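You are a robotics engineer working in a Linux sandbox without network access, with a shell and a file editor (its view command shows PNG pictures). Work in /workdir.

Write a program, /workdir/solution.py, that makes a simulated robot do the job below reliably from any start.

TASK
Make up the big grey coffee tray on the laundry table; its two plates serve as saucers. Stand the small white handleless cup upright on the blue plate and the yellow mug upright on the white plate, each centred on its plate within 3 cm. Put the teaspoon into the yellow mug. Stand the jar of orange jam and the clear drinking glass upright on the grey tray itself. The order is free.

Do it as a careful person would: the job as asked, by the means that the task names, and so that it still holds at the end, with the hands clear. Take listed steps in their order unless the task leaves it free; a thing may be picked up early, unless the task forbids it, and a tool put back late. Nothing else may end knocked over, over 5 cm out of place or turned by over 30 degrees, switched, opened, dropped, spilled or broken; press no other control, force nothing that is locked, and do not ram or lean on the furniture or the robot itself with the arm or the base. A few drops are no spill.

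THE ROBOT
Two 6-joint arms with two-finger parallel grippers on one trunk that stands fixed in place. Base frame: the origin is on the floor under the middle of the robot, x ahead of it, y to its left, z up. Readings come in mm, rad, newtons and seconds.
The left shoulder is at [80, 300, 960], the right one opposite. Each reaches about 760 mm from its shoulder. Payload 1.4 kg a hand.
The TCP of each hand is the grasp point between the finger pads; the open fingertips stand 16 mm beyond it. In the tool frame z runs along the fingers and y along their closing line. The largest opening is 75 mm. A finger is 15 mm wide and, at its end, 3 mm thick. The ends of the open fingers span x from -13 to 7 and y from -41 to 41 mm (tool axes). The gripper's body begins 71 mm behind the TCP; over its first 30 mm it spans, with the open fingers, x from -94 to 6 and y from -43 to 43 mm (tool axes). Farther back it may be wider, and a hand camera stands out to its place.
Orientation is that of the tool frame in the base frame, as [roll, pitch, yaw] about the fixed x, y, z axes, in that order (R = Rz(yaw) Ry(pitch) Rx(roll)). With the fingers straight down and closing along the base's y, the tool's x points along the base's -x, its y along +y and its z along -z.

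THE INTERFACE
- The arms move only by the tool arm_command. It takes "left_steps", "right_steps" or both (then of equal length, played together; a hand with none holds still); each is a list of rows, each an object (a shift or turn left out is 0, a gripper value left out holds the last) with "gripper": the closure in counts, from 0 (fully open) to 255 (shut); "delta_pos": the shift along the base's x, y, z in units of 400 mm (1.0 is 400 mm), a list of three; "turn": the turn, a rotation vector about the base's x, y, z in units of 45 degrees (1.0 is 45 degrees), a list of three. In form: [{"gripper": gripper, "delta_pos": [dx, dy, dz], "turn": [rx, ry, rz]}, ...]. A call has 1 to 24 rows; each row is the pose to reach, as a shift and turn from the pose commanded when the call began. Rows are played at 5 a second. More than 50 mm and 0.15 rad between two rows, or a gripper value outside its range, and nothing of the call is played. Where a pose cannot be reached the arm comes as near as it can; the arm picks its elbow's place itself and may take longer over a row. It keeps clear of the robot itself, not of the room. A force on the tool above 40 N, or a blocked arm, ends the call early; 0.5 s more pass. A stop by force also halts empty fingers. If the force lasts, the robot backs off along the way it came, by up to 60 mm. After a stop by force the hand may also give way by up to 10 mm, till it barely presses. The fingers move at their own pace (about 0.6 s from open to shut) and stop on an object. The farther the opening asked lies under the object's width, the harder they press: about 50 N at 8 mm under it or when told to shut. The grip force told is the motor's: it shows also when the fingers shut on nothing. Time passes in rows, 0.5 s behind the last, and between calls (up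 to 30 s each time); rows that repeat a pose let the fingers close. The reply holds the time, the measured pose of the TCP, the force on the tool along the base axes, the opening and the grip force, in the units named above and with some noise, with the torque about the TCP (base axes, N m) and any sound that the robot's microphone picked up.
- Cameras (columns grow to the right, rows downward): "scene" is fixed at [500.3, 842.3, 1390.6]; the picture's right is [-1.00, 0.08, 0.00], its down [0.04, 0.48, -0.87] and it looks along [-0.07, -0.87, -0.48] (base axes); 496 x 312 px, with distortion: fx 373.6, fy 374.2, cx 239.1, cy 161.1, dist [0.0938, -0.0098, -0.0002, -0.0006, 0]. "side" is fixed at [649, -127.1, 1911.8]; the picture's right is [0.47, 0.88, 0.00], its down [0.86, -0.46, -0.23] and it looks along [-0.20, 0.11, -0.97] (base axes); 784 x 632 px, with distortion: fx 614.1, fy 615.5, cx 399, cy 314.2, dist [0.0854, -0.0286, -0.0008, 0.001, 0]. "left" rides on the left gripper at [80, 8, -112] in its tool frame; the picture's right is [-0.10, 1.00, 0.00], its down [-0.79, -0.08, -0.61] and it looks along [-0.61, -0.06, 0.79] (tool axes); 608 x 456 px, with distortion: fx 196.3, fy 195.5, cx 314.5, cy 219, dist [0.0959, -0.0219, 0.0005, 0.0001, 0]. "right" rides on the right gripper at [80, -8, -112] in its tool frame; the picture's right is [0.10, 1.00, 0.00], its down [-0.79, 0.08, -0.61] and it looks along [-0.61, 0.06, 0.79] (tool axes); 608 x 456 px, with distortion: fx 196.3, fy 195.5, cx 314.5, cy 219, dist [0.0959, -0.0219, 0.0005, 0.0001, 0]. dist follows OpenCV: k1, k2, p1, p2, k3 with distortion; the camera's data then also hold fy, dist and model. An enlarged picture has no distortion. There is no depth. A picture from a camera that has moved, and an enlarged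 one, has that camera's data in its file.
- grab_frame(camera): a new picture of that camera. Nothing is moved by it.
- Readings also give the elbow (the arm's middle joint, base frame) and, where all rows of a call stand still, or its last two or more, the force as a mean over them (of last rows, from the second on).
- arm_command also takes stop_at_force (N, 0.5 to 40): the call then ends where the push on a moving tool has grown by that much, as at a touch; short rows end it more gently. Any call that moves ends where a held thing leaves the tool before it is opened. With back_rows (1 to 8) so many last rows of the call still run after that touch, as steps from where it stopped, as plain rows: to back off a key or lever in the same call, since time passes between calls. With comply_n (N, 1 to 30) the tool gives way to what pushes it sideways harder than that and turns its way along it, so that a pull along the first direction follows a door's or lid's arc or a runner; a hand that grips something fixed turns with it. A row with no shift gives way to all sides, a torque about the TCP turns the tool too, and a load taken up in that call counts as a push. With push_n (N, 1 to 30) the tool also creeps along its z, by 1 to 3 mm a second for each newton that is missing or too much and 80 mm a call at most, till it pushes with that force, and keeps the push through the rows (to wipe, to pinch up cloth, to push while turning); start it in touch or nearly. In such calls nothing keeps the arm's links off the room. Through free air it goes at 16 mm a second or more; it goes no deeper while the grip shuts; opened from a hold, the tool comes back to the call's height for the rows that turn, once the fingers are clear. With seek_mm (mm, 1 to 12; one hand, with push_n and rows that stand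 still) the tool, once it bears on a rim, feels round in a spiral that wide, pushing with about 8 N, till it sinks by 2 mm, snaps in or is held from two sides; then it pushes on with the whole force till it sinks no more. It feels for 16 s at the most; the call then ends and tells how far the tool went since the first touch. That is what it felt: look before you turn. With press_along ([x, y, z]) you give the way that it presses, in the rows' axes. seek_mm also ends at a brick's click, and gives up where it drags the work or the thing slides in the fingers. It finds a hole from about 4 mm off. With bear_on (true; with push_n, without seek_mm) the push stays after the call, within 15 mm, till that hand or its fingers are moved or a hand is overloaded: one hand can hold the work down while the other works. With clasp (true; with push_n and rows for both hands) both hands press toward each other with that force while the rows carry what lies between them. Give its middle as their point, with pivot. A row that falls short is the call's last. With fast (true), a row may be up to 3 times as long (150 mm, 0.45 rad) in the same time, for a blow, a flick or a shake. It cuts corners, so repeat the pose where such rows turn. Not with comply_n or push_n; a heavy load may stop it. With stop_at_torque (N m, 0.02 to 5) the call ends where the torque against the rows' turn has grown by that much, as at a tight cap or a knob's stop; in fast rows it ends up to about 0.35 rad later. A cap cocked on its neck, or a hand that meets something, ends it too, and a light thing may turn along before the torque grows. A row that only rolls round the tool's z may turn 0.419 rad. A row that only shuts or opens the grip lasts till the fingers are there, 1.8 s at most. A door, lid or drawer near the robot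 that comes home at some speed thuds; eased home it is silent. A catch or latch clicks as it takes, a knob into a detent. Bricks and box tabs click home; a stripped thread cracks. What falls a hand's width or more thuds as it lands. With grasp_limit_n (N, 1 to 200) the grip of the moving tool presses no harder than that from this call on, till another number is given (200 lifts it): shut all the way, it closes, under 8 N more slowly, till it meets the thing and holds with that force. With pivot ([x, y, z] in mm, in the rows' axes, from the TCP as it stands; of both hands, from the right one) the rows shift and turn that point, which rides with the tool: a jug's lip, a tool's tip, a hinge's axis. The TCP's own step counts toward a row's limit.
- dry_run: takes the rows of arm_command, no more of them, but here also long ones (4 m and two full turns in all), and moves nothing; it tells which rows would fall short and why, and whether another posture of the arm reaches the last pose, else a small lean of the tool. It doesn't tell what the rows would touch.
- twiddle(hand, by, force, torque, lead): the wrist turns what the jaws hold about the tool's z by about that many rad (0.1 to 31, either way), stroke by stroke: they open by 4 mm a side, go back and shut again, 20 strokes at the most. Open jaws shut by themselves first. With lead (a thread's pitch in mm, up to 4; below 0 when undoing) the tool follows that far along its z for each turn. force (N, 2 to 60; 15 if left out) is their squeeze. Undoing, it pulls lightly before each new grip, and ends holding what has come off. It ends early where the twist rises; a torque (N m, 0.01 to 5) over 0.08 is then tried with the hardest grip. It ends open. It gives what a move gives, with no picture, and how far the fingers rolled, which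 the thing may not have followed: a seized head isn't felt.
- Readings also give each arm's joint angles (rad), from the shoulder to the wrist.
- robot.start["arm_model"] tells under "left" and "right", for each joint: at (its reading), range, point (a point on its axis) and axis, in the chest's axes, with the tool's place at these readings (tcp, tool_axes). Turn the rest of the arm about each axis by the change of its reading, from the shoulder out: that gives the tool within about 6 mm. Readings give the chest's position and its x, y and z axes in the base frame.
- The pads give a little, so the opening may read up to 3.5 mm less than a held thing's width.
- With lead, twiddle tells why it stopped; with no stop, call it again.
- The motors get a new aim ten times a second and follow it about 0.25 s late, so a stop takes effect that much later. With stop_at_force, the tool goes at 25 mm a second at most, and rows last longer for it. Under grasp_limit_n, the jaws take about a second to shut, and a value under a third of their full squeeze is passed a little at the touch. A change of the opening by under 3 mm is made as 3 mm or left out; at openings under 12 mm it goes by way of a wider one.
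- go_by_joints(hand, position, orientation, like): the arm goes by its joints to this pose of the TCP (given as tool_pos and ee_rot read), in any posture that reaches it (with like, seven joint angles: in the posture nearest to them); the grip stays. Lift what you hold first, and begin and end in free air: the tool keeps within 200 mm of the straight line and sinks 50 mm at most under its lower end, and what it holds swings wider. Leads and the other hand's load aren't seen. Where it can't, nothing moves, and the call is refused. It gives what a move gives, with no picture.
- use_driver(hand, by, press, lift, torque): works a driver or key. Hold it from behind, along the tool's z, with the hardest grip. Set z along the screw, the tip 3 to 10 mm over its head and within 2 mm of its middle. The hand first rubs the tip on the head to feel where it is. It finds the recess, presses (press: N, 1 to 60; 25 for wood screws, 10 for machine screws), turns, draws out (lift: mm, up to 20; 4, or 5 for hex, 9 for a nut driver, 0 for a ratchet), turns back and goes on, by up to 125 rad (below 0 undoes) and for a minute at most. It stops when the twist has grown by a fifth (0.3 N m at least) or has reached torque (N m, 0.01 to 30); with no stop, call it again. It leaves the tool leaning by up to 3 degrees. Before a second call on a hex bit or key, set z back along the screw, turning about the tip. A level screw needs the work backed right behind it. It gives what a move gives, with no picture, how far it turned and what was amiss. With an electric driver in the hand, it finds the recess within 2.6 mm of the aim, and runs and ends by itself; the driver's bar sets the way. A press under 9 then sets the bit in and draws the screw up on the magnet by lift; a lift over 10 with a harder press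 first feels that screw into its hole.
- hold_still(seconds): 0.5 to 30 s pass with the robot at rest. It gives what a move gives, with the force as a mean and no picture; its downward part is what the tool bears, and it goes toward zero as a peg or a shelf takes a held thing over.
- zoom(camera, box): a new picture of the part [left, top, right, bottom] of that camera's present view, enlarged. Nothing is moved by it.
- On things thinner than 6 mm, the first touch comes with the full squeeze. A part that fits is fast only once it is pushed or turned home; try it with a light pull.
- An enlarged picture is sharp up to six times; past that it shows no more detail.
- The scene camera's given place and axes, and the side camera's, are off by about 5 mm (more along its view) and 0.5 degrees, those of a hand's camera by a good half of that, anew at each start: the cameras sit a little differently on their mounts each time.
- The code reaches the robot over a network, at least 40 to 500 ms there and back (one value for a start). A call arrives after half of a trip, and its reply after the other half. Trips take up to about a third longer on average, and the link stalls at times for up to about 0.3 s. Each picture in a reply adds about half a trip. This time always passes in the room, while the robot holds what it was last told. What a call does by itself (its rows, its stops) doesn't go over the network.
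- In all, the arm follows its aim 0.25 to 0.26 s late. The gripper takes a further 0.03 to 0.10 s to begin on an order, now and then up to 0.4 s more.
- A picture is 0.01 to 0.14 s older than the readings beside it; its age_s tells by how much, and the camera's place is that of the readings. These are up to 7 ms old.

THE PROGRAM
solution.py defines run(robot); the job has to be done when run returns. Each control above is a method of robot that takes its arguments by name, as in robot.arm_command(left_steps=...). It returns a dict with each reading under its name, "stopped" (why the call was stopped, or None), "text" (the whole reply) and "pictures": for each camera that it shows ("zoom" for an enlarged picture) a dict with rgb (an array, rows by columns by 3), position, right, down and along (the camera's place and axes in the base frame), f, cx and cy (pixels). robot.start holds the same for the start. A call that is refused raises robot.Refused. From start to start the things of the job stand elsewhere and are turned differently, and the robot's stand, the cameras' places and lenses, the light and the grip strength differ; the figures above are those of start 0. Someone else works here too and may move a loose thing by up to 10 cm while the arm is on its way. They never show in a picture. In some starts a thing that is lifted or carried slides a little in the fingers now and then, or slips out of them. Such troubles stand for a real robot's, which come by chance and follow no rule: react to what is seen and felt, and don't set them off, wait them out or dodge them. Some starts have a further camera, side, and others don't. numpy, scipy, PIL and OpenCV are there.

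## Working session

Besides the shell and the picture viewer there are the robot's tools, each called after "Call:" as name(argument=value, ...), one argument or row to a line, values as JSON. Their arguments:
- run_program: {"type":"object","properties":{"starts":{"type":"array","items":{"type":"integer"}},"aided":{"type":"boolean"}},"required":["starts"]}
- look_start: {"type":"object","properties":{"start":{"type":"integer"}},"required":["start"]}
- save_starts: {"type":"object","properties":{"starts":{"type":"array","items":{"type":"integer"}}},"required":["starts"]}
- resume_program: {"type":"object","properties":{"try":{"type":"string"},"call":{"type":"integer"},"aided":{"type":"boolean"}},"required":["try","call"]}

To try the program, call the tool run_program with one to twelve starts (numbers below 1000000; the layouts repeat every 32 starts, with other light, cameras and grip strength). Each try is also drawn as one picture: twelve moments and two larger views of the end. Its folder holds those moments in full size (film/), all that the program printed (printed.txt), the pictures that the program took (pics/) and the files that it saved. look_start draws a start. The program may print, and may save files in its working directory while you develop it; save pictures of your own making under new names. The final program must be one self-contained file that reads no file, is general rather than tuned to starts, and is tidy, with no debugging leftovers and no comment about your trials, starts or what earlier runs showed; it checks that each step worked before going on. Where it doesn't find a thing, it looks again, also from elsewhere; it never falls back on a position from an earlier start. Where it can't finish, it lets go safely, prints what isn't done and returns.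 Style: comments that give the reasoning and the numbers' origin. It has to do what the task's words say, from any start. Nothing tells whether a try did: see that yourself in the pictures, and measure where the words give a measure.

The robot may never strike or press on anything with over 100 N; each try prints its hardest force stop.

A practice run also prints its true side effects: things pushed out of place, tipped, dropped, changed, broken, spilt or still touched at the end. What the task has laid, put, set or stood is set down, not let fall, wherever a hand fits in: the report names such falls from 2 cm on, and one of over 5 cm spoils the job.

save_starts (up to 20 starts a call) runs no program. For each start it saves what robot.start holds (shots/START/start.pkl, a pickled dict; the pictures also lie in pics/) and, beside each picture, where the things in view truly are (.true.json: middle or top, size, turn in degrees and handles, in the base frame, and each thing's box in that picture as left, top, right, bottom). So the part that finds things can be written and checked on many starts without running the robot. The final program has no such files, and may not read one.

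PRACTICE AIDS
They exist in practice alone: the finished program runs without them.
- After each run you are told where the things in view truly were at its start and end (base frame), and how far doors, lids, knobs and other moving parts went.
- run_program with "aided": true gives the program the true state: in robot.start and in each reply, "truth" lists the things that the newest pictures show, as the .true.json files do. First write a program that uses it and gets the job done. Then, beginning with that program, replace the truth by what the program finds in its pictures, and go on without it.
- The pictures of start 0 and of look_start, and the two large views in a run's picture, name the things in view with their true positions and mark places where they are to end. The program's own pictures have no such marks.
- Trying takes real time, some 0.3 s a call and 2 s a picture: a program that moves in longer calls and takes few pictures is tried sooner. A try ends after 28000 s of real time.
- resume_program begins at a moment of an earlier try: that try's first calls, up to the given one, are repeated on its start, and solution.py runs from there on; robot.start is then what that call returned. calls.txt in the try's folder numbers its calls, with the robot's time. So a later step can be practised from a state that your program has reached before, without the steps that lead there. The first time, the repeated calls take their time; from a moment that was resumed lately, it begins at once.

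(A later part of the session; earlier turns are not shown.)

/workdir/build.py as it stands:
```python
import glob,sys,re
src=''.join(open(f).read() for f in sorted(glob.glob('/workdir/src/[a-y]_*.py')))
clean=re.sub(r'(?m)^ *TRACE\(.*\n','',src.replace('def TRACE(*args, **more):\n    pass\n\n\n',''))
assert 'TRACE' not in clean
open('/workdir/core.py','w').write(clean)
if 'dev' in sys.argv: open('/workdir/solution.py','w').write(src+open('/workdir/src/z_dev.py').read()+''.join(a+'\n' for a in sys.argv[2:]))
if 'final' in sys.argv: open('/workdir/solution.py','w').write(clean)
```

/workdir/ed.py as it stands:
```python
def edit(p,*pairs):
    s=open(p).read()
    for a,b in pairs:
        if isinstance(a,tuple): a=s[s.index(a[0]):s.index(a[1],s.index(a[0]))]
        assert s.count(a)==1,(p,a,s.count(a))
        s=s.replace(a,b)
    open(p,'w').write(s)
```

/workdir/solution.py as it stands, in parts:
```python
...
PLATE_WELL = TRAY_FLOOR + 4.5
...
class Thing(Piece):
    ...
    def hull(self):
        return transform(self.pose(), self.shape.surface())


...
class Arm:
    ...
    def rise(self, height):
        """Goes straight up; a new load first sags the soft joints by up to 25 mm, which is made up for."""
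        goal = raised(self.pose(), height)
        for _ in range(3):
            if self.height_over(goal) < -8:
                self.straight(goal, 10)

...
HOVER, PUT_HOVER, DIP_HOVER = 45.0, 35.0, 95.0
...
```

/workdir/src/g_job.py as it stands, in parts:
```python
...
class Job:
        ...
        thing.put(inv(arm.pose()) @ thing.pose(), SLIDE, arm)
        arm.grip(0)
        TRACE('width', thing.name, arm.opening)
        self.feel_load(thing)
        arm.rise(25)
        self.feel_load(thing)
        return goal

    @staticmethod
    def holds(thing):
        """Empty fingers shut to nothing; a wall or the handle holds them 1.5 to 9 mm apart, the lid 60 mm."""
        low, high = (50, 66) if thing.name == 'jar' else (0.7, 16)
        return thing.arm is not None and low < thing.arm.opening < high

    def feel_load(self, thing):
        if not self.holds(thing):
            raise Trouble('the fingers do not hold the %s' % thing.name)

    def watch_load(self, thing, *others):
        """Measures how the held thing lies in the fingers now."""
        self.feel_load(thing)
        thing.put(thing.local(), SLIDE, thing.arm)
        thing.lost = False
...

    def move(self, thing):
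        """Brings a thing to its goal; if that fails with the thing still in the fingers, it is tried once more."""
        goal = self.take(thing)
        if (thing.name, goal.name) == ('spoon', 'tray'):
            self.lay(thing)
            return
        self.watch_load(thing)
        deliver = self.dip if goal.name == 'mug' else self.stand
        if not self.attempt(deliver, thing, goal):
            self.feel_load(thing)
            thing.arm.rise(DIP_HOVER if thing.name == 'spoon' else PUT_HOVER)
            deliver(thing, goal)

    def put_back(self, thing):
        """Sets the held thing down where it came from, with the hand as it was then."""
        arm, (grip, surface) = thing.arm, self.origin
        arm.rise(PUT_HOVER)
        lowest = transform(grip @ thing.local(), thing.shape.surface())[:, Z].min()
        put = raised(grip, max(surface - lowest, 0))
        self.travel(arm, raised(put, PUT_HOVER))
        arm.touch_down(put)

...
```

```bash
cd /workdir && cat > /tmp/e1.py <<'EOF'
from ed import edit
edit('src/g_job.py',
("""    def move(self, thing):
        \"\"\"Brings a thing to its goal; if that fails""",
"""    @staticmethod
    def lift(thing, hover):
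        \"\"\"Lifts the load till it hangs that high over the plates, and no more, as it may be about to slip.\"\"\"
        thing.arm.rise(np.clip(PLATE_WELL + hover - thing.hull()[:, Z].min(), 0, hover))

    def move(self, thing):
        \"\"\"Brings a thing to its goal; if that fails"""),
("""            thing.arm.rise(DIP_HOVER if thing.name == 'spoon' else PUT_HOVER)
""", """            self.lift(thing, DIP_HOVER if thing.name == 'spoon' else PUT_HOVER)
"""),
("""        arm.rise(PUT_HOVER)
        lowest""", """        self.lift(thing, PUT_HOVER)
        lowest"""))
EOF
PYTHONPATH=. python3 /tmp/e1.py && grep -n "PLATE_WELL\b.*=\|TABLE *=\|TRAY_FLOOR.*=" src/*.py | head; cp -r src bak/src_024; python3 build.py final && python3 -c "import solution; print('ok')" && wc solution.py && grep -n "TRACE\|open(\|pickle\|truth" solution.py; sed -n 1,80p solution.py
```

```text
src/b_shapes.py:7:TABLE = 860.0
src/b_shapes.py:8:TRAY_FLOOR = TABLE + 4
src/b_shapes.py:9:PLATE_WELL = TRAY_FLOOR + 4.5
src/d_world.py:171:            height = np.maximum(height, TRAY_FLOOR + np.interp(from_middle, *Plate.PROFILE, right=-np.inf))
ok
 1796 11275 91343 solution.py
798:            self.stay_open()
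801:    def stay_open(self):
"""Makes up the coffee tray: cup and mug on their plates, spoon in the mug, jar and glass on the tray.

The arms' readings are off by degrees, so nothing rests on them alone. Outline models of the things are
fitted to the pictures, and one Kalman filter holds both the things' places and the errors of arms and
cameras. Every move is planned from that estimate, and every step is checked by a new look.

Lengths are in mm, angles in rad, poses are 4x4 matrices (or stacks of them) in the base frame.
"""
import functools
import itertools

import cv2
import numpy as np
from numpy.linalg import inv, norm
from scipy.sparse.csgraph import dijkstra
from scipy.spatial.distance import cdist
from scipy.spatial.transform import Rotation

DEG = np.pi / 180
X, Y, Z = 0, 1, 2
UP = np.array([0.0, 0.0, 1.0])


class Trouble(Exception):
    """A step did not go as planned; the caller looks again and starts it anew."""


# ---------------------------------------------------------------------------------------------- geometry

def vectors(*parts):
    """Stacks coordinates, numbers or arrays alike, along a new last axis."""
    return np.stack(np.broadcast_arrays(*parts), -1).astype(float)


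def grid(*values):
    """All combinations of the values, one array per argument."""
    return [v.ravel() for v in np.meshgrid(*values, indexing='ij')]


def chunks(array, size):
    """Parts of a long array, so that the work on it needs little memory."""
    return np.array_split(array, len(array) // size + 1)


def shift(x=0, y=0, z=0):
    offset = vectors(x, y, z)
    pose = np.tile(np.eye(4), offset.shape[:-1] + (1, 1))
    pose[..., :3, 3] = offset
    return pose


def spin(axis, angle):
    i, j = (axis + 1) % 3, (axis + 2) % 3
    pose = np.tile(np.eye(4), np.shape(angle) + (1, 1))
    pose[..., i, i] = pose[..., j, j] = np.cos(angle)
    pose[..., j, i] = np.sin(angle)
    pose[..., i, j] = -np.sin(angle)
    return pose


def frame(position, rotation_vector):
    pose = shift(*position)
    pose[:3, :3] = Rotation.from_rotvec(rotation_vector).as_matrix()
    return pose


def place_of(pose):
    return pose[..., :3, 3]


def turn_between(a, b):
    """The rotation vector, in base axes, that turns pose a into pose b."""
    return Rotation.from_matrix(b[..., :3, :3] @ a[..., :3, :3].swapaxes(-1, -2)).as_rotvec()


def transform(pose, points):
    return points @ pose[..., :3, :3].swapaxes(-1, -2) + pose[..., None, :3, 3]


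def blend(a, b, share):
```

Call:
run_program(
  starts=[24,25,26,27,28,29,30,31],
  aided=false,
)

```text
start 24: the program ran to its end; ended at 309 s after 223 calls; force stops 0; side effects: none; picture: runs/024_start24/film.png
truly, at the start (base frame, mm): small cup middle [596.0, -474.0, 899.0], turned -62.0 degrees; plate middle [630.0, -266.0, 875.0], turned 90.0 degrees; mug middle [552.0, 279.0, 901.0], turned 90.0 degrees; plate middle [630.0, -54.0, 875.0], turned 90.0 degrees; teaspoon middle [450.0, -160.0, 871.0], turned 90.0 degrees; apricot jam jar middle [419.0, 250.0, 911.0], turned -172.0 degrees; drip tray top [570.0, -160.0, 864.0], turned 90.0 degrees; drinking glass middle [610.0, 159.0, 913.0], turned -159.0 degrees; lid middle [419.0, 250.0, 959.0], turned -172.0 degrees; thread drawer middle [623.0, 440.0, 668.0], slid to 0.0 (shut 0.0, open 368.0); brass bangle middle [720.0, 395.0, 870.0], turned 90.0 degrees; notions tray middle [720.0, 420.0, 880.0], turned -90.0 degrees; steel bobbin middle [720.0, 540.0, 869.0], turned -90.0 degrees; steel bobbin middle [720.0, 580.0, 869.0], turned -90.0 degrees; denim patch middle [733.0, 252.0, 861.0], its own corners [[673.0, 338.0, 862.0], [662.0, 180.0, 862.0], [789.0, 168.0, 863.0], [800.0, 326.0, 861.0]], 100% lying open; coin middle [700.0, -570.0, 861.0], turned 90.0 degrees
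truly, at the end (base frame, mm): small cup middle [634.0, -267.0, 908.0], turned -55.0 degrees; plate middle [631.0, -266.0, 875.0], turned 90.0 degrees; mug middle [620.0, -41.0, 910.0], turned 123.0 degrees; plate middle [631.0, -54.0, 875.0], turned 90.0 degrees; teaspoon middle [655.0, -45.0, 938.0], turned -157.0 degrees; apricot jam jar middle [463.0, -126.0, 915.0], turned 149.0 degrees; drip tray top [571.0, -160.0, 864.0], turned 90.0 degrees; drinking glass middle [462.0, -5.0, 917.0], turned -167.0 degrees; lid middle [463.0, -126.0, 963.0], turned 149.0 degrees; drip tray middle [571.0, -160.0, 869.0], turned 90.0 degrees
truly, parts that move: thread drawer slides from 0 (shut) to 368 (open) mm: 0 at the start, 0 to 0 on the way, 0 at the end; bobbin winder slider slides from 0 (shut) to 30 (open) mm: 0 at the start, 0 to 0 on the way, 0 at the end; button press lever turns from -55 (shut) to 0 (open) degrees: -55 at the start, -55 to -55 on the way, -55 at the end; ultrasonic start button slides from 0 (shut) to 4 (open) mm: -0 at the start, -0 to -0 on the way, -0 at the end; ultrasonic cleaner lid turns from 0 (shut) to 100 (open) degrees: -0 at the start, -0 to -0 on the way, -0 at the end
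The tray is made up.

start 25: the program ran to its end; ended at 230 s after 215 calls; force stops 0; side effects: none; picture: runs/024_start25/film.png
truly, at the start (base frame, mm): small cup middle [579.0, -430.0, 899.0], turned -26.0 degrees; plate middle [630.0, -166.0, 875.0], turned 90.0 degrees; mug middle [525.0, 453.0, 901.0], turned 90.0 degrees; plate middle [630.0, 46.0, 875.0], turned 90.0 degrees; teaspoon middle [450.0, -60.0, 871.0], turned 90.0 degrees; apricot jam jar middle [543.0, 317.0, 911.0], turned 10.0 degrees; drip tray top [570.0, -60.0, 864.0], turned 90.0 degrees; drinking glass middle [570.0, 220.0, 913.0], turned 90.0 degrees; lid middle [543.0, 317.0, 959.0], turned 10.0 degrees; denim patch middle [733.0, 352.0, 861.0], its own corners [[673.0, 438.0, 862.0], [662.0, 280.0, 862.0], [789.0, 268.0, 863.0], [800.0, 426.0, 861.0]], 100% lying open; coin middle [700.0, -470.0, 861.0], turned 90.0 degrees; peg drawer middle [623.0, -600.0, 668.0], slid to 0.0 (shut 0.0, open 368.0); brass bangle middle [720.0, 495.0, 870.0], turned 90.0 degrees; rolled sports sock pair middle [712.0, -347.0, 883.0]; notions tray middle [720.0, 520.0, 880.0], turned -90.0 degrees; thread drawer middle [623.0, 540.0, 668.0], slid to 0.0 (shut 0.0, open 368.0)
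truly, at the end (base frame, mm): small cup middle [633.0, -164.0, 908.0], turned -16.0 degrees; plate middle [631.0, -166.0, 875.0], turned 90.0 degrees; mug middle [640.0, 62.0, 910.0], turned 74.0 degrees; plate middle [631.0, 46.0, 875.0], turned 90.0 degrees; teaspoon middle [659.0, 54.0, 938.0], turned -160.0 degrees; apricot jam jar middle [462.0, -25.0, 915.0], turned -6.0 degrees; drip tray top [571.0, -60.0, 864.0], turned 90.0 degrees; drinking glass middle [462.0, 95.0, 917.0], turned 74.0 degrees; lid middle [462.0, -25.0, 963.0], turned -6.0 degrees
truly, parts that move: peg drawer slides from 0 (shut) to 368 (open) mm: 0 at the start, 0 to 0 on the way, 0 at the end; thread drawer slides from 0 (shut) to 368 (open) mm: 0 at the start, 0 to 0 on the way, 0 at the end; bobbin winder slider slides from 0 (shut) to 30 (open) mm: 0 at the start, 0 to 0 on the way, 0 at the end; ultrasonic start button slides from 0 (shut) to 4 (open) mm: -0 at the start, -0 to -0 on the way, -0 at the end; button press lever turns from -55 (shut) to 0 (open) degrees: -55 at the start, -55 to -55 on the way, -55 at the end; ultrasonic cleaner lid turns from 0 (shut) to 100 (open) degrees: -0 at the start, -0 to -0 on the way, -0 at the end
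The tray is made up.

start 26: the program ran to its end; ended at 225 s after 220 calls; force stops 0; side effects: none; picture: runs/024_start26/film.png
truly, at the start (base frame, mm): small cup middle [557.0, -416.0, 899.0], turned -173.0 degrees; plate middle [630.0, -166.0, 875.0], turned 90.0 degrees; mug middle [510.0, 380.0, 901.0], turned 90.0 degrees; plate middle [630.0, 46.0, 875.0], turned 90.0 degrees; teaspoon middle [450.0, -60.0, 871.0], turned 90.0 degrees; apricot jam jar middle [451.0, 246.0, 911.0], turned 146.0 degrees; drip tray top [570.0, -60.0, 864.0], turned 90.0 degrees; drinking glass middle [603.0, 255.0, 913.0], turned -30.0 degrees; lid middle [451.0, 246.0, 959.0], turned 146.0 degrees; coin middle [700.0, -470.0, 861.0], turned 90.0 degrees; peg drawer middle [623.0, -600.0, 668.0], slid to 0.0 (shut 0.0, open 368.0); rolled sports sock pair middle [712.0, -347.0, 883.0]; denim patch middle [733.0, 352.0, 861.0], its own corners [[673.0, 438.0, 862.0], [662.0, 280.0, 862.0], [789.0, 268.0, 863.0], [800.0, 426.0, 861.0]], 100% lying open; drip tray middle [570.0, -60.0, 869.0], turned 90.0 degrees
truly, at the end (base frame, mm): small cup middle [633.0, -166.0, 908.0], turned -120.0 degrees; plate middle [630.0, -166.0, 875.0], turned 90.0 degrees; mug middle [631.0, 62.0, 910.0], turned 85.0 degrees; plate middle [630.0, 46.0, 875.0], turned 90.0 degrees; teaspoon middle [641.0, 50.0, 930.0], turned -151.0 degrees; apricot jam jar middle [460.0, -23.0, 915.0], turned 118.0 degrees; drip tray top [571.0, -60.0, 864.0], turned 90.0 degrees; drinking glass middle [463.0, 94.0, 917.0], turned -55.0 degrees; lid middle [460.0, -23.0, 963.0], turned 118.0 degrees
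truly, parts that move: peg drawer slides from 0 (shut) to 368 (open) mm: 0 at the start, 0 to 0 on the way, 0 at the end; bobbin winder slider slides from 0 (shut) to 30 (open) mm: 0 at the start, 0 to 0 on the way, 0 at the end; button press lever turns from -55 (shut) to 0 (open) degrees: -55 at the start, -55 to -55 on the way, -55 at the end; thread drawer slides from 0 (shut) to 368 (open) mm: 0 at the start, 0 to 0 on the way, 0 at the end; ultrasonic start button slides from 0 (shut) to 4 (open) mm: -0 at the start, -0 to -0 on the way, -0 at the end; ultrasonic cleaner lid turns from 0 (shut) to 100 (open) degrees: -0 at the start, -0 to -0 on the way, -0 at the end
The tray is made up.

start 27: the program ran to its end; ended at 189 s after 189 calls; force stops 0; side effects: none; picture: runs/024_start27/film.png
truly, at the start (base frame, mm): small cup middle [540.0, -427.0, 899.0], turned 155.0 degrees; plate middle [580.0, -216.0, 875.0], turned 90.0 degrees; mug middle [480.0, 367.0, 901.0], turned 90.0 degrees; plate middle [580.0, -4.0, 875.0], turned 90.0 degrees; teaspoon middle [400.0, -110.0, 871.0], turned 90.0 degrees; apricot jam jar middle [384.0, 201.0, 911.0], turned -24.0 degrees; drip tray top [520.0, -110.0, 864.0], turned 90.0 degrees; drinking glass middle [538.0, 190.0, 913.0], turned -168.0 degrees; lid middle [384.0, 201.0, 959.0], turned -24.0 degrees; coin middle [650.0, -520.0, 861.0], turned 90.0 degrees; peg drawer middle [573.0, -650.0, 668.0], slid to 0.0 (shut 0.0, open 368.0); rolled sports sock pair middle [662.0, -397.0, 883.0]; denim patch middle [683.0, 302.0, 861.0], its own corners [[623.0, 388.0, 862.0], [612.0, 230.0, 862.0], [739.0, 218.0, 863.0], [750.0, 376.0, 861.0]], 100% lying open; brass bangle middle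 [670.0, 445.0, 870.0], turned 90.0 degrees; thread drawer middle [573.0, 490.0, 668.0], slid to 0.0 (shut 0.0, open 368.0); notions tray middle [670.0, 470.0, 880.0], turned -90.0 degrees
truly, at the end (base frame, mm): small cup middle [586.0, -215.0, 908.0], turned 170.0 degrees; plate middle [583.0, -214.0, 875.0], turned 90.0 degrees; mug middle [595.0, 11.0, 910.0], turned 49.0 degrees; plate middle [583.0, -2.0, 875.0], turned 90.0 degrees; teaspoon middle [601.0, 13.0, 936.0], turned -144.0 degrees; apricot jam jar middle [412.0, -73.0, 915.0], turned -55.0 degrees; drip tray top [524.0, -108.0, 864.0], turned 90.0 degrees; drinking glass middle [414.0, 44.0, 917.0], turned 170.0 degrees; lid middle [412.0, -73.0, 963.0], turned -55.0 degrees; drip tray middle [524.0, -108.0, 869.0], turned 90.0 degrees
truly, parts that move: peg drawer slides from 0 (shut) to 368 (open) mm: 0 at the start, 0 to 0 on the way, 0 at the end; thread drawer slides from 0 (shut) to 368 (open) mm: 0 at the start, 0 to 0 on the way, 0 at the end; bobbin winder slider slides from 0 (shut) to 30 (open) mm: 0 at the start, 0 to 0 on the way, 0 at the end; ultrasonic start button slides from 0 (shut) to 4 (open) mm: -0 at the start, -0 to -0 on the way, -0 at the end; button press lever turns from -55 (shut) to 0 (open) degrees: -55 at the start, -55 to -55 on the way, -55 at the end; ultrasonic cleaner lid turns from 0 (shut) to 100 (open) degrees: -0 at the start, -0 to -0 on the way, -0 at the end
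The tray is made up.

start 28: the program ran to its end; ended at 247 s after 210 calls; force stops 0; side effects: none; picture: runs/024_start28/film.png
truly, at the start (base frame, mm): small cup middle [529.0, -421.0, 899.0], turned -14.0 degrees; plate middle [630.0, -166.0, 875.0], turned 90.0 degrees; mug middle [603.0, 434.0, 901.0], turned 90.0 degrees; plate middle [630.0, 46.0, 875.0], turned 90.0 degrees; teaspoon middle [450.0, -60.0, 871.0], turned 90.0 degrees; apricot jam jar middle [438.0, 332.0, 911.0], turned 66.0 degrees; drip tray top [570.0, -60.0, 864.0], turned 90.0 degrees; drinking glass middle [621.0, 240.0, 913.0], turned -93.0 degrees; lid middle [438.0, 332.0, 959.0], turned 66.0 degrees; coin middle [700.0, -470.0, 861.0], turned 90.0 degrees; peg drawer middle [623.0, -600.0, 668.0], slid to 0.0 (shut 0.0, open 368.0); rolled sports sock pair middle [712.0, -347.0, 883.0]; denim patch middle [733.0, 352.0, 861.0], its own corners [[673.0, 438.0, 862.0], [662.0, 280.0, 862.0], [789.0, 268.0, 863.0], [800.0, 426.0, 861.0]], 100% lying open; drip tray middle [570.0, -60.0, 869.0], turned 90.0 degrees
truly, at the end (base frame, mm): small cup middle [634.0, -164.0, 908.0], turned 15.0 degrees; plate middle [630.0, -166.0, 875.0], turned 90.0 degrees; mug middle [639.0, 64.0, 910.0], turned 78.0 degrees; plate middle [630.0, 46.0, 875.0], turned 90.0 degrees; teaspoon middle [658.0, 59.0, 938.0], turned -148.0 degrees; apricot jam jar middle [460.0, -24.0, 915.0], turned 23.0 degrees; drip tray top [570.0, -60.0, 864.0], turned 90.0 degrees; drinking glass middle [462.0, 94.0, 917.0], turned -98.0 degrees; lid middle [460.0, -24.0, 963.0], turned 23.0 degrees
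truly, parts that move: peg drawer slides from 0 (shut) to 368 (open) mm: 0 at the start, 0 to 0 on the way, 0 at the end; bobbin winder slider slides from 0 (shut) to 30 (open) mm: 0 at the start, 0 to 0 on the way, 0 at the end; button press lever turns from -55 (shut) to 0 (open) degrees: -55 at the start, -55 to -55 on the way, -55 at the end; thread drawer slides from 0 (shut) to 368 (open) mm: 0 at the start, 0 to 0 on the way, 0 at the end; ultrasonic start button slides from 0 (shut) to 4 (open) mm: -0 at the start, -0 to -0 on the way, -0 at the end; ultrasonic cleaner lid turns from 0 (shut) to 100 (open) degrees: -0 at the start, -0 to -0 on the way, -0 at the end
The tray is made up.

start 29: the program ran to its end; ended at 285 s after 264 calls; force stops 0; side effects: none; picture: runs/024_start29/film.png
truly, at the start (base frame, mm): small cup middle [495.0, -400.0, 899.0], turned -4.0 degrees; plate middle [580.0, -216.0, 875.0], turned 90.0 degrees; mug middle [493.0, 296.0, 901.0], turned 90.0 degrees; plate middle [580.0, -4.0, 875.0], turned 90.0 degrees; teaspoon middle [400.0, -110.0, 871.0], turned 90.0 degrees; apricot jam jar middle [379.0, 269.0, 911.0], turned 125.0 degrees; drip tray top [520.0, -110.0, 864.0], turned 90.0 degrees; drinking glass middle [560.0, 174.0, 913.0], turned 8.0 degrees; lid middle [379.0, 269.0, 959.0], turned 124.0 degrees; brass bangle middle [670.0, 445.0, 870.0], turned 90.0 degrees; notions tray middle [670.0, 470.0, 880.0], turned -90.0 degrees; coin middle [650.0, -520.0, 861.0], turned 90.0 degrees; denim patch middle [683.0, 302.0, 861.0], its own corners [[623.0, 388.0, 862.0], [612.0, 230.0, 862.0], [739.0, 218.0, 863.0], [750.0, 376.0, 861.0]], 100% lying open; steel bobbin middle [670.0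, 590.0, 869.0], turned -90.0 degrees; peg drawer middle [573.0, -650.0, 668.0], slid to 0.0 (shut 0.0, open 368.0); rolled sports sock pair middle [662.0, -397.0, 883.0]
truly, at the end (base frame, mm): small cup middle [581.0, -215.0, 908.0], turned 17.0 degrees; plate middle [581.0, -215.0, 875.0], turned 90.0 degrees; mug middle [570.0, 14.0, 910.0], turned 113.0 degrees; plate middle [581.0, -3.0, 875.0], turned 90.0 degrees; teaspoon middle [599.0, 11.0, 937.0], turned -149.0 degrees; apricot jam jar middle [409.0, -74.0, 915.0], turned 84.0 degrees; drip tray top [521.0, -109.0, 864.0], turned 90.0 degrees; drinking glass middle [412.0, 46.0, 917.0], turned -14.0 degrees; lid middle [409.0, -74.0, 963.0], turned 84.0 degrees; drip tray middle [521.0, -109.0, 869.0], turned 90.0 degrees
truly, parts that move: peg drawer slides from 0 (shut) to 368 (open) mm: 0 at the start, 0 to 0 on the way, 0 at the end; bobbin winder slider slides from 0 (shut) to 30 (open) mm: 0 at the start, 0 to 0 on the way, 0 at the end; button press lever turns from -55 (shut) to 0 (open) degrees: -55 at the start, -55 to -55 on the way, -55 at the end; thread drawer slides from 0 (shut) to 368 (open) mm: 0 at the start, 0 to 0 on the way, 0 at the end; ultrasonic start button slides from 0 (shut) to 4 (open) mm: -0 at the start, -0 to -0 on the way, -0 at the end; ultrasonic cleaner lid turns from 0 (shut) to 100 (open) degrees: -0 at the start, -0 to -0 on the way, -0 at the end
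Trouble: the left arm stopped: stopped in row 6 (left hand): the held thing left the tool; the commanded pose is now the measured one
Trouble: the fingers do not hold the mug
The tray is made up.

start 30: the program ran to its end; ended at 235 s after 199 calls; force stops 0; side effects: none; picture: runs/024_start30/film.png
truly, at the start (base frame, mm): small cup middle [587.0, -387.0, 899.0], turned 140.0 degrees; plate middle [630.0, -166.0, 875.0], turned 90.0 degrees; mug middle [539.0, 453.0, 901.0], turned 90.0 degrees; plate middle [630.0, 46.0, 875.0], turned 90.0 degrees; teaspoon middle [450.0, -60.0, 871.0], turned 90.0 degrees; apricot jam jar middle [410.0, 244.0, 911.0], turned -2.0 degrees; drip tray top [570.0, -60.0, 864.0], turned 90.0 degrees; drinking glass middle [549.0, 241.0, 913.0], turned -77.0 degrees; lid middle [410.0, 244.0, 959.0], turned -2.0 degrees; coin middle [700.0, -470.0, 861.0], turned 90.0 degrees; brass bangle middle [720.0, 495.0, 870.0], turned 90.0 degrees; thread drawer middle [623.0, 540.0, 668.0], slid to 0.0 (shut 0.0, open 368.0); peg drawer middle [623.0, -600.0, 668.0], slid to 0.0 (shut 0.0, open 368.0); denim patch middle [733.0, 352.0, 861.0], its own corners [[673.0, 438.0, 862.0], [662.0, 280.0, 862.0], [789.0, 268.0, 863.0], [800.0, 426.0, 861.0]], 100% lying open; notions tray middle [720.0, 520.0, 880.0], turned -90.0 degrees; rolled sports sock pair middle [712.0, -347.0, 883.0]
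truly, at the end (base frame, mm): small cup middle [636.0, -165.0, 908.0], turned 140.0 degrees; plate middle [632.0, -165.0, 875.0], turned 90.0 degrees; mug middle [651.0, 57.0, 910.0], turned 48.0 degrees; plate middle [632.0, 47.0, 875.0], turned 90.0 degrees; teaspoon middle [663.0, 54.0, 939.0], turned -155.0 degrees; apricot jam jar middle [463.0, -24.0, 915.0], turned -30.0 degrees; drip tray top [573.0, -59.0, 864.0], turned 90.0 degrees; drinking glass middle [464.0, 95.0, 917.0], turned -86.0 degrees; lid middle [463.0, -24.0, 963.0], turned -30.0 degrees
truly, parts that move: thread drawer slides from 0 (shut) to 368 (open) mm: 0 at the start, 0 to 0 on the way, 0 at the end; peg drawer slides from 0 (shut) to 368 (open) mm: 0 at the start, 0 to 0 on the way, 0 at the end; bobbin winder slider slides from 0 (shut) to 30 (open) mm: 0 at the start, 0 to 0 on the way, 0 at the end; ultrasonic start button slides from 0 (shut) to 4 (open) mm: -0 at the start, -0 to -0 on the way, -0 at the end; ultrasonic cleaner lid turns from 0 (shut) to 100 (open) degrees: -0 at the start, -0 to -0 on the way, -0 at the end; button press lever turns from -55 (shut) to 0 (open) degrees: -55 at the start, -55 to -55 on the way, -55 at the end
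The tray is made up.

start 31: the program ran to its end; ended at 275 s after 227 calls; force stops 0; side effects: none; picture: runs/024_start31/film.png
truly, at the start (base frame, mm): small cup middle [600.0, -408.0, 899.0], turned 164.0 degrees; plate middle [630.0, -166.0, 875.0], turned 90.0 degrees; mug middle [591.0, 415.0, 901.0], turned 90.0 degrees; plate middle [630.0, 46.0, 875.0], turned 90.0 degrees; teaspoon middle [450.0, -60.0, 871.0], turned 90.0 degrees; apricot jam jar middle [488.0, 324.0, 911.0], turned -86.0 degrees; drip tray top [570.0, -60.0, 864.0], turned 90.0 degrees; drinking glass middle [606.0, 223.0, 913.0], turned -94.0 degrees; lid middle [488.0, 324.0, 959.0], turned -86.0 degrees; coin middle [700.0, -470.0, 861.0], turned 90.0 degrees; peg drawer middle [623.0, -600.0, 668.0], slid to 0.0 (shut 0.0, open 368.0); rolled sports sock pair middle [712.0, -347.0, 883.0]; denim patch middle [733.0, 352.0, 861.0], its own corners [[673.0, 438.0, 862.0], [662.0, 280.0, 862.0], [789.0, 268.0, 863.0], [800.0, 426.0, 861.0]], 100% lying open; drip tray middle [570.0, -60.0, 869.0], turned 90.0 degrees
truly, at the end (base frame, mm): small cup middle [632.0, -164.0, 908.0], turned 160.0 degrees; plate middle [631.0, -165.0, 875.0], turned 90.0 degrees; mug middle [629.0, 64.0, 910.0], turned 101.0 degrees; plate middle [631.0, 47.0, 875.0], turned 90.0 degrees; teaspoon middle [654.0, 56.0, 936.0], turned -164.0 degrees; apricot jam jar middle [461.0, -25.0, 915.0], turned -126.0 degrees; drip tray top [571.0, -59.0, 864.0], turned 90.0 degrees; drinking glass middle [462.0, 95.0, 917.0], turned -116.0 degrees; lid middle [461.0, -25.0, 963.0], turned -126.0 degrees
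truly, parts that move: peg drawer slides from 0 (shut) to 368 (open) mm: 0 at the start, 0 to 0 on the way, 0 at the end; bobbin winder slider slides from 0 (shut) to 30 (open) mm: 0 at the start, 0 to 0 on the way, 0 at the end; button press lever turns from -55 (shut) to 0 (open) degrees: -55 at the start, -55 to -55 on the way, -55 at the end; thread drawer slides from 0 (shut) to 368 (open) mm: 0 at the start, 0 to 0 on the way, 0 at the end; ultrasonic start button slides from 0 (shut) to 4 (open) mm: -0 at the start, -0 to -0 on the way, -0 at the end; ultrasonic cleaner lid turns from 0 (shut) to 100 (open) degrees: -0 at the start, -0 to -0 on the way, -0 at the end
Trouble: the fingers did not get round the spoon
The tray is made up.
```

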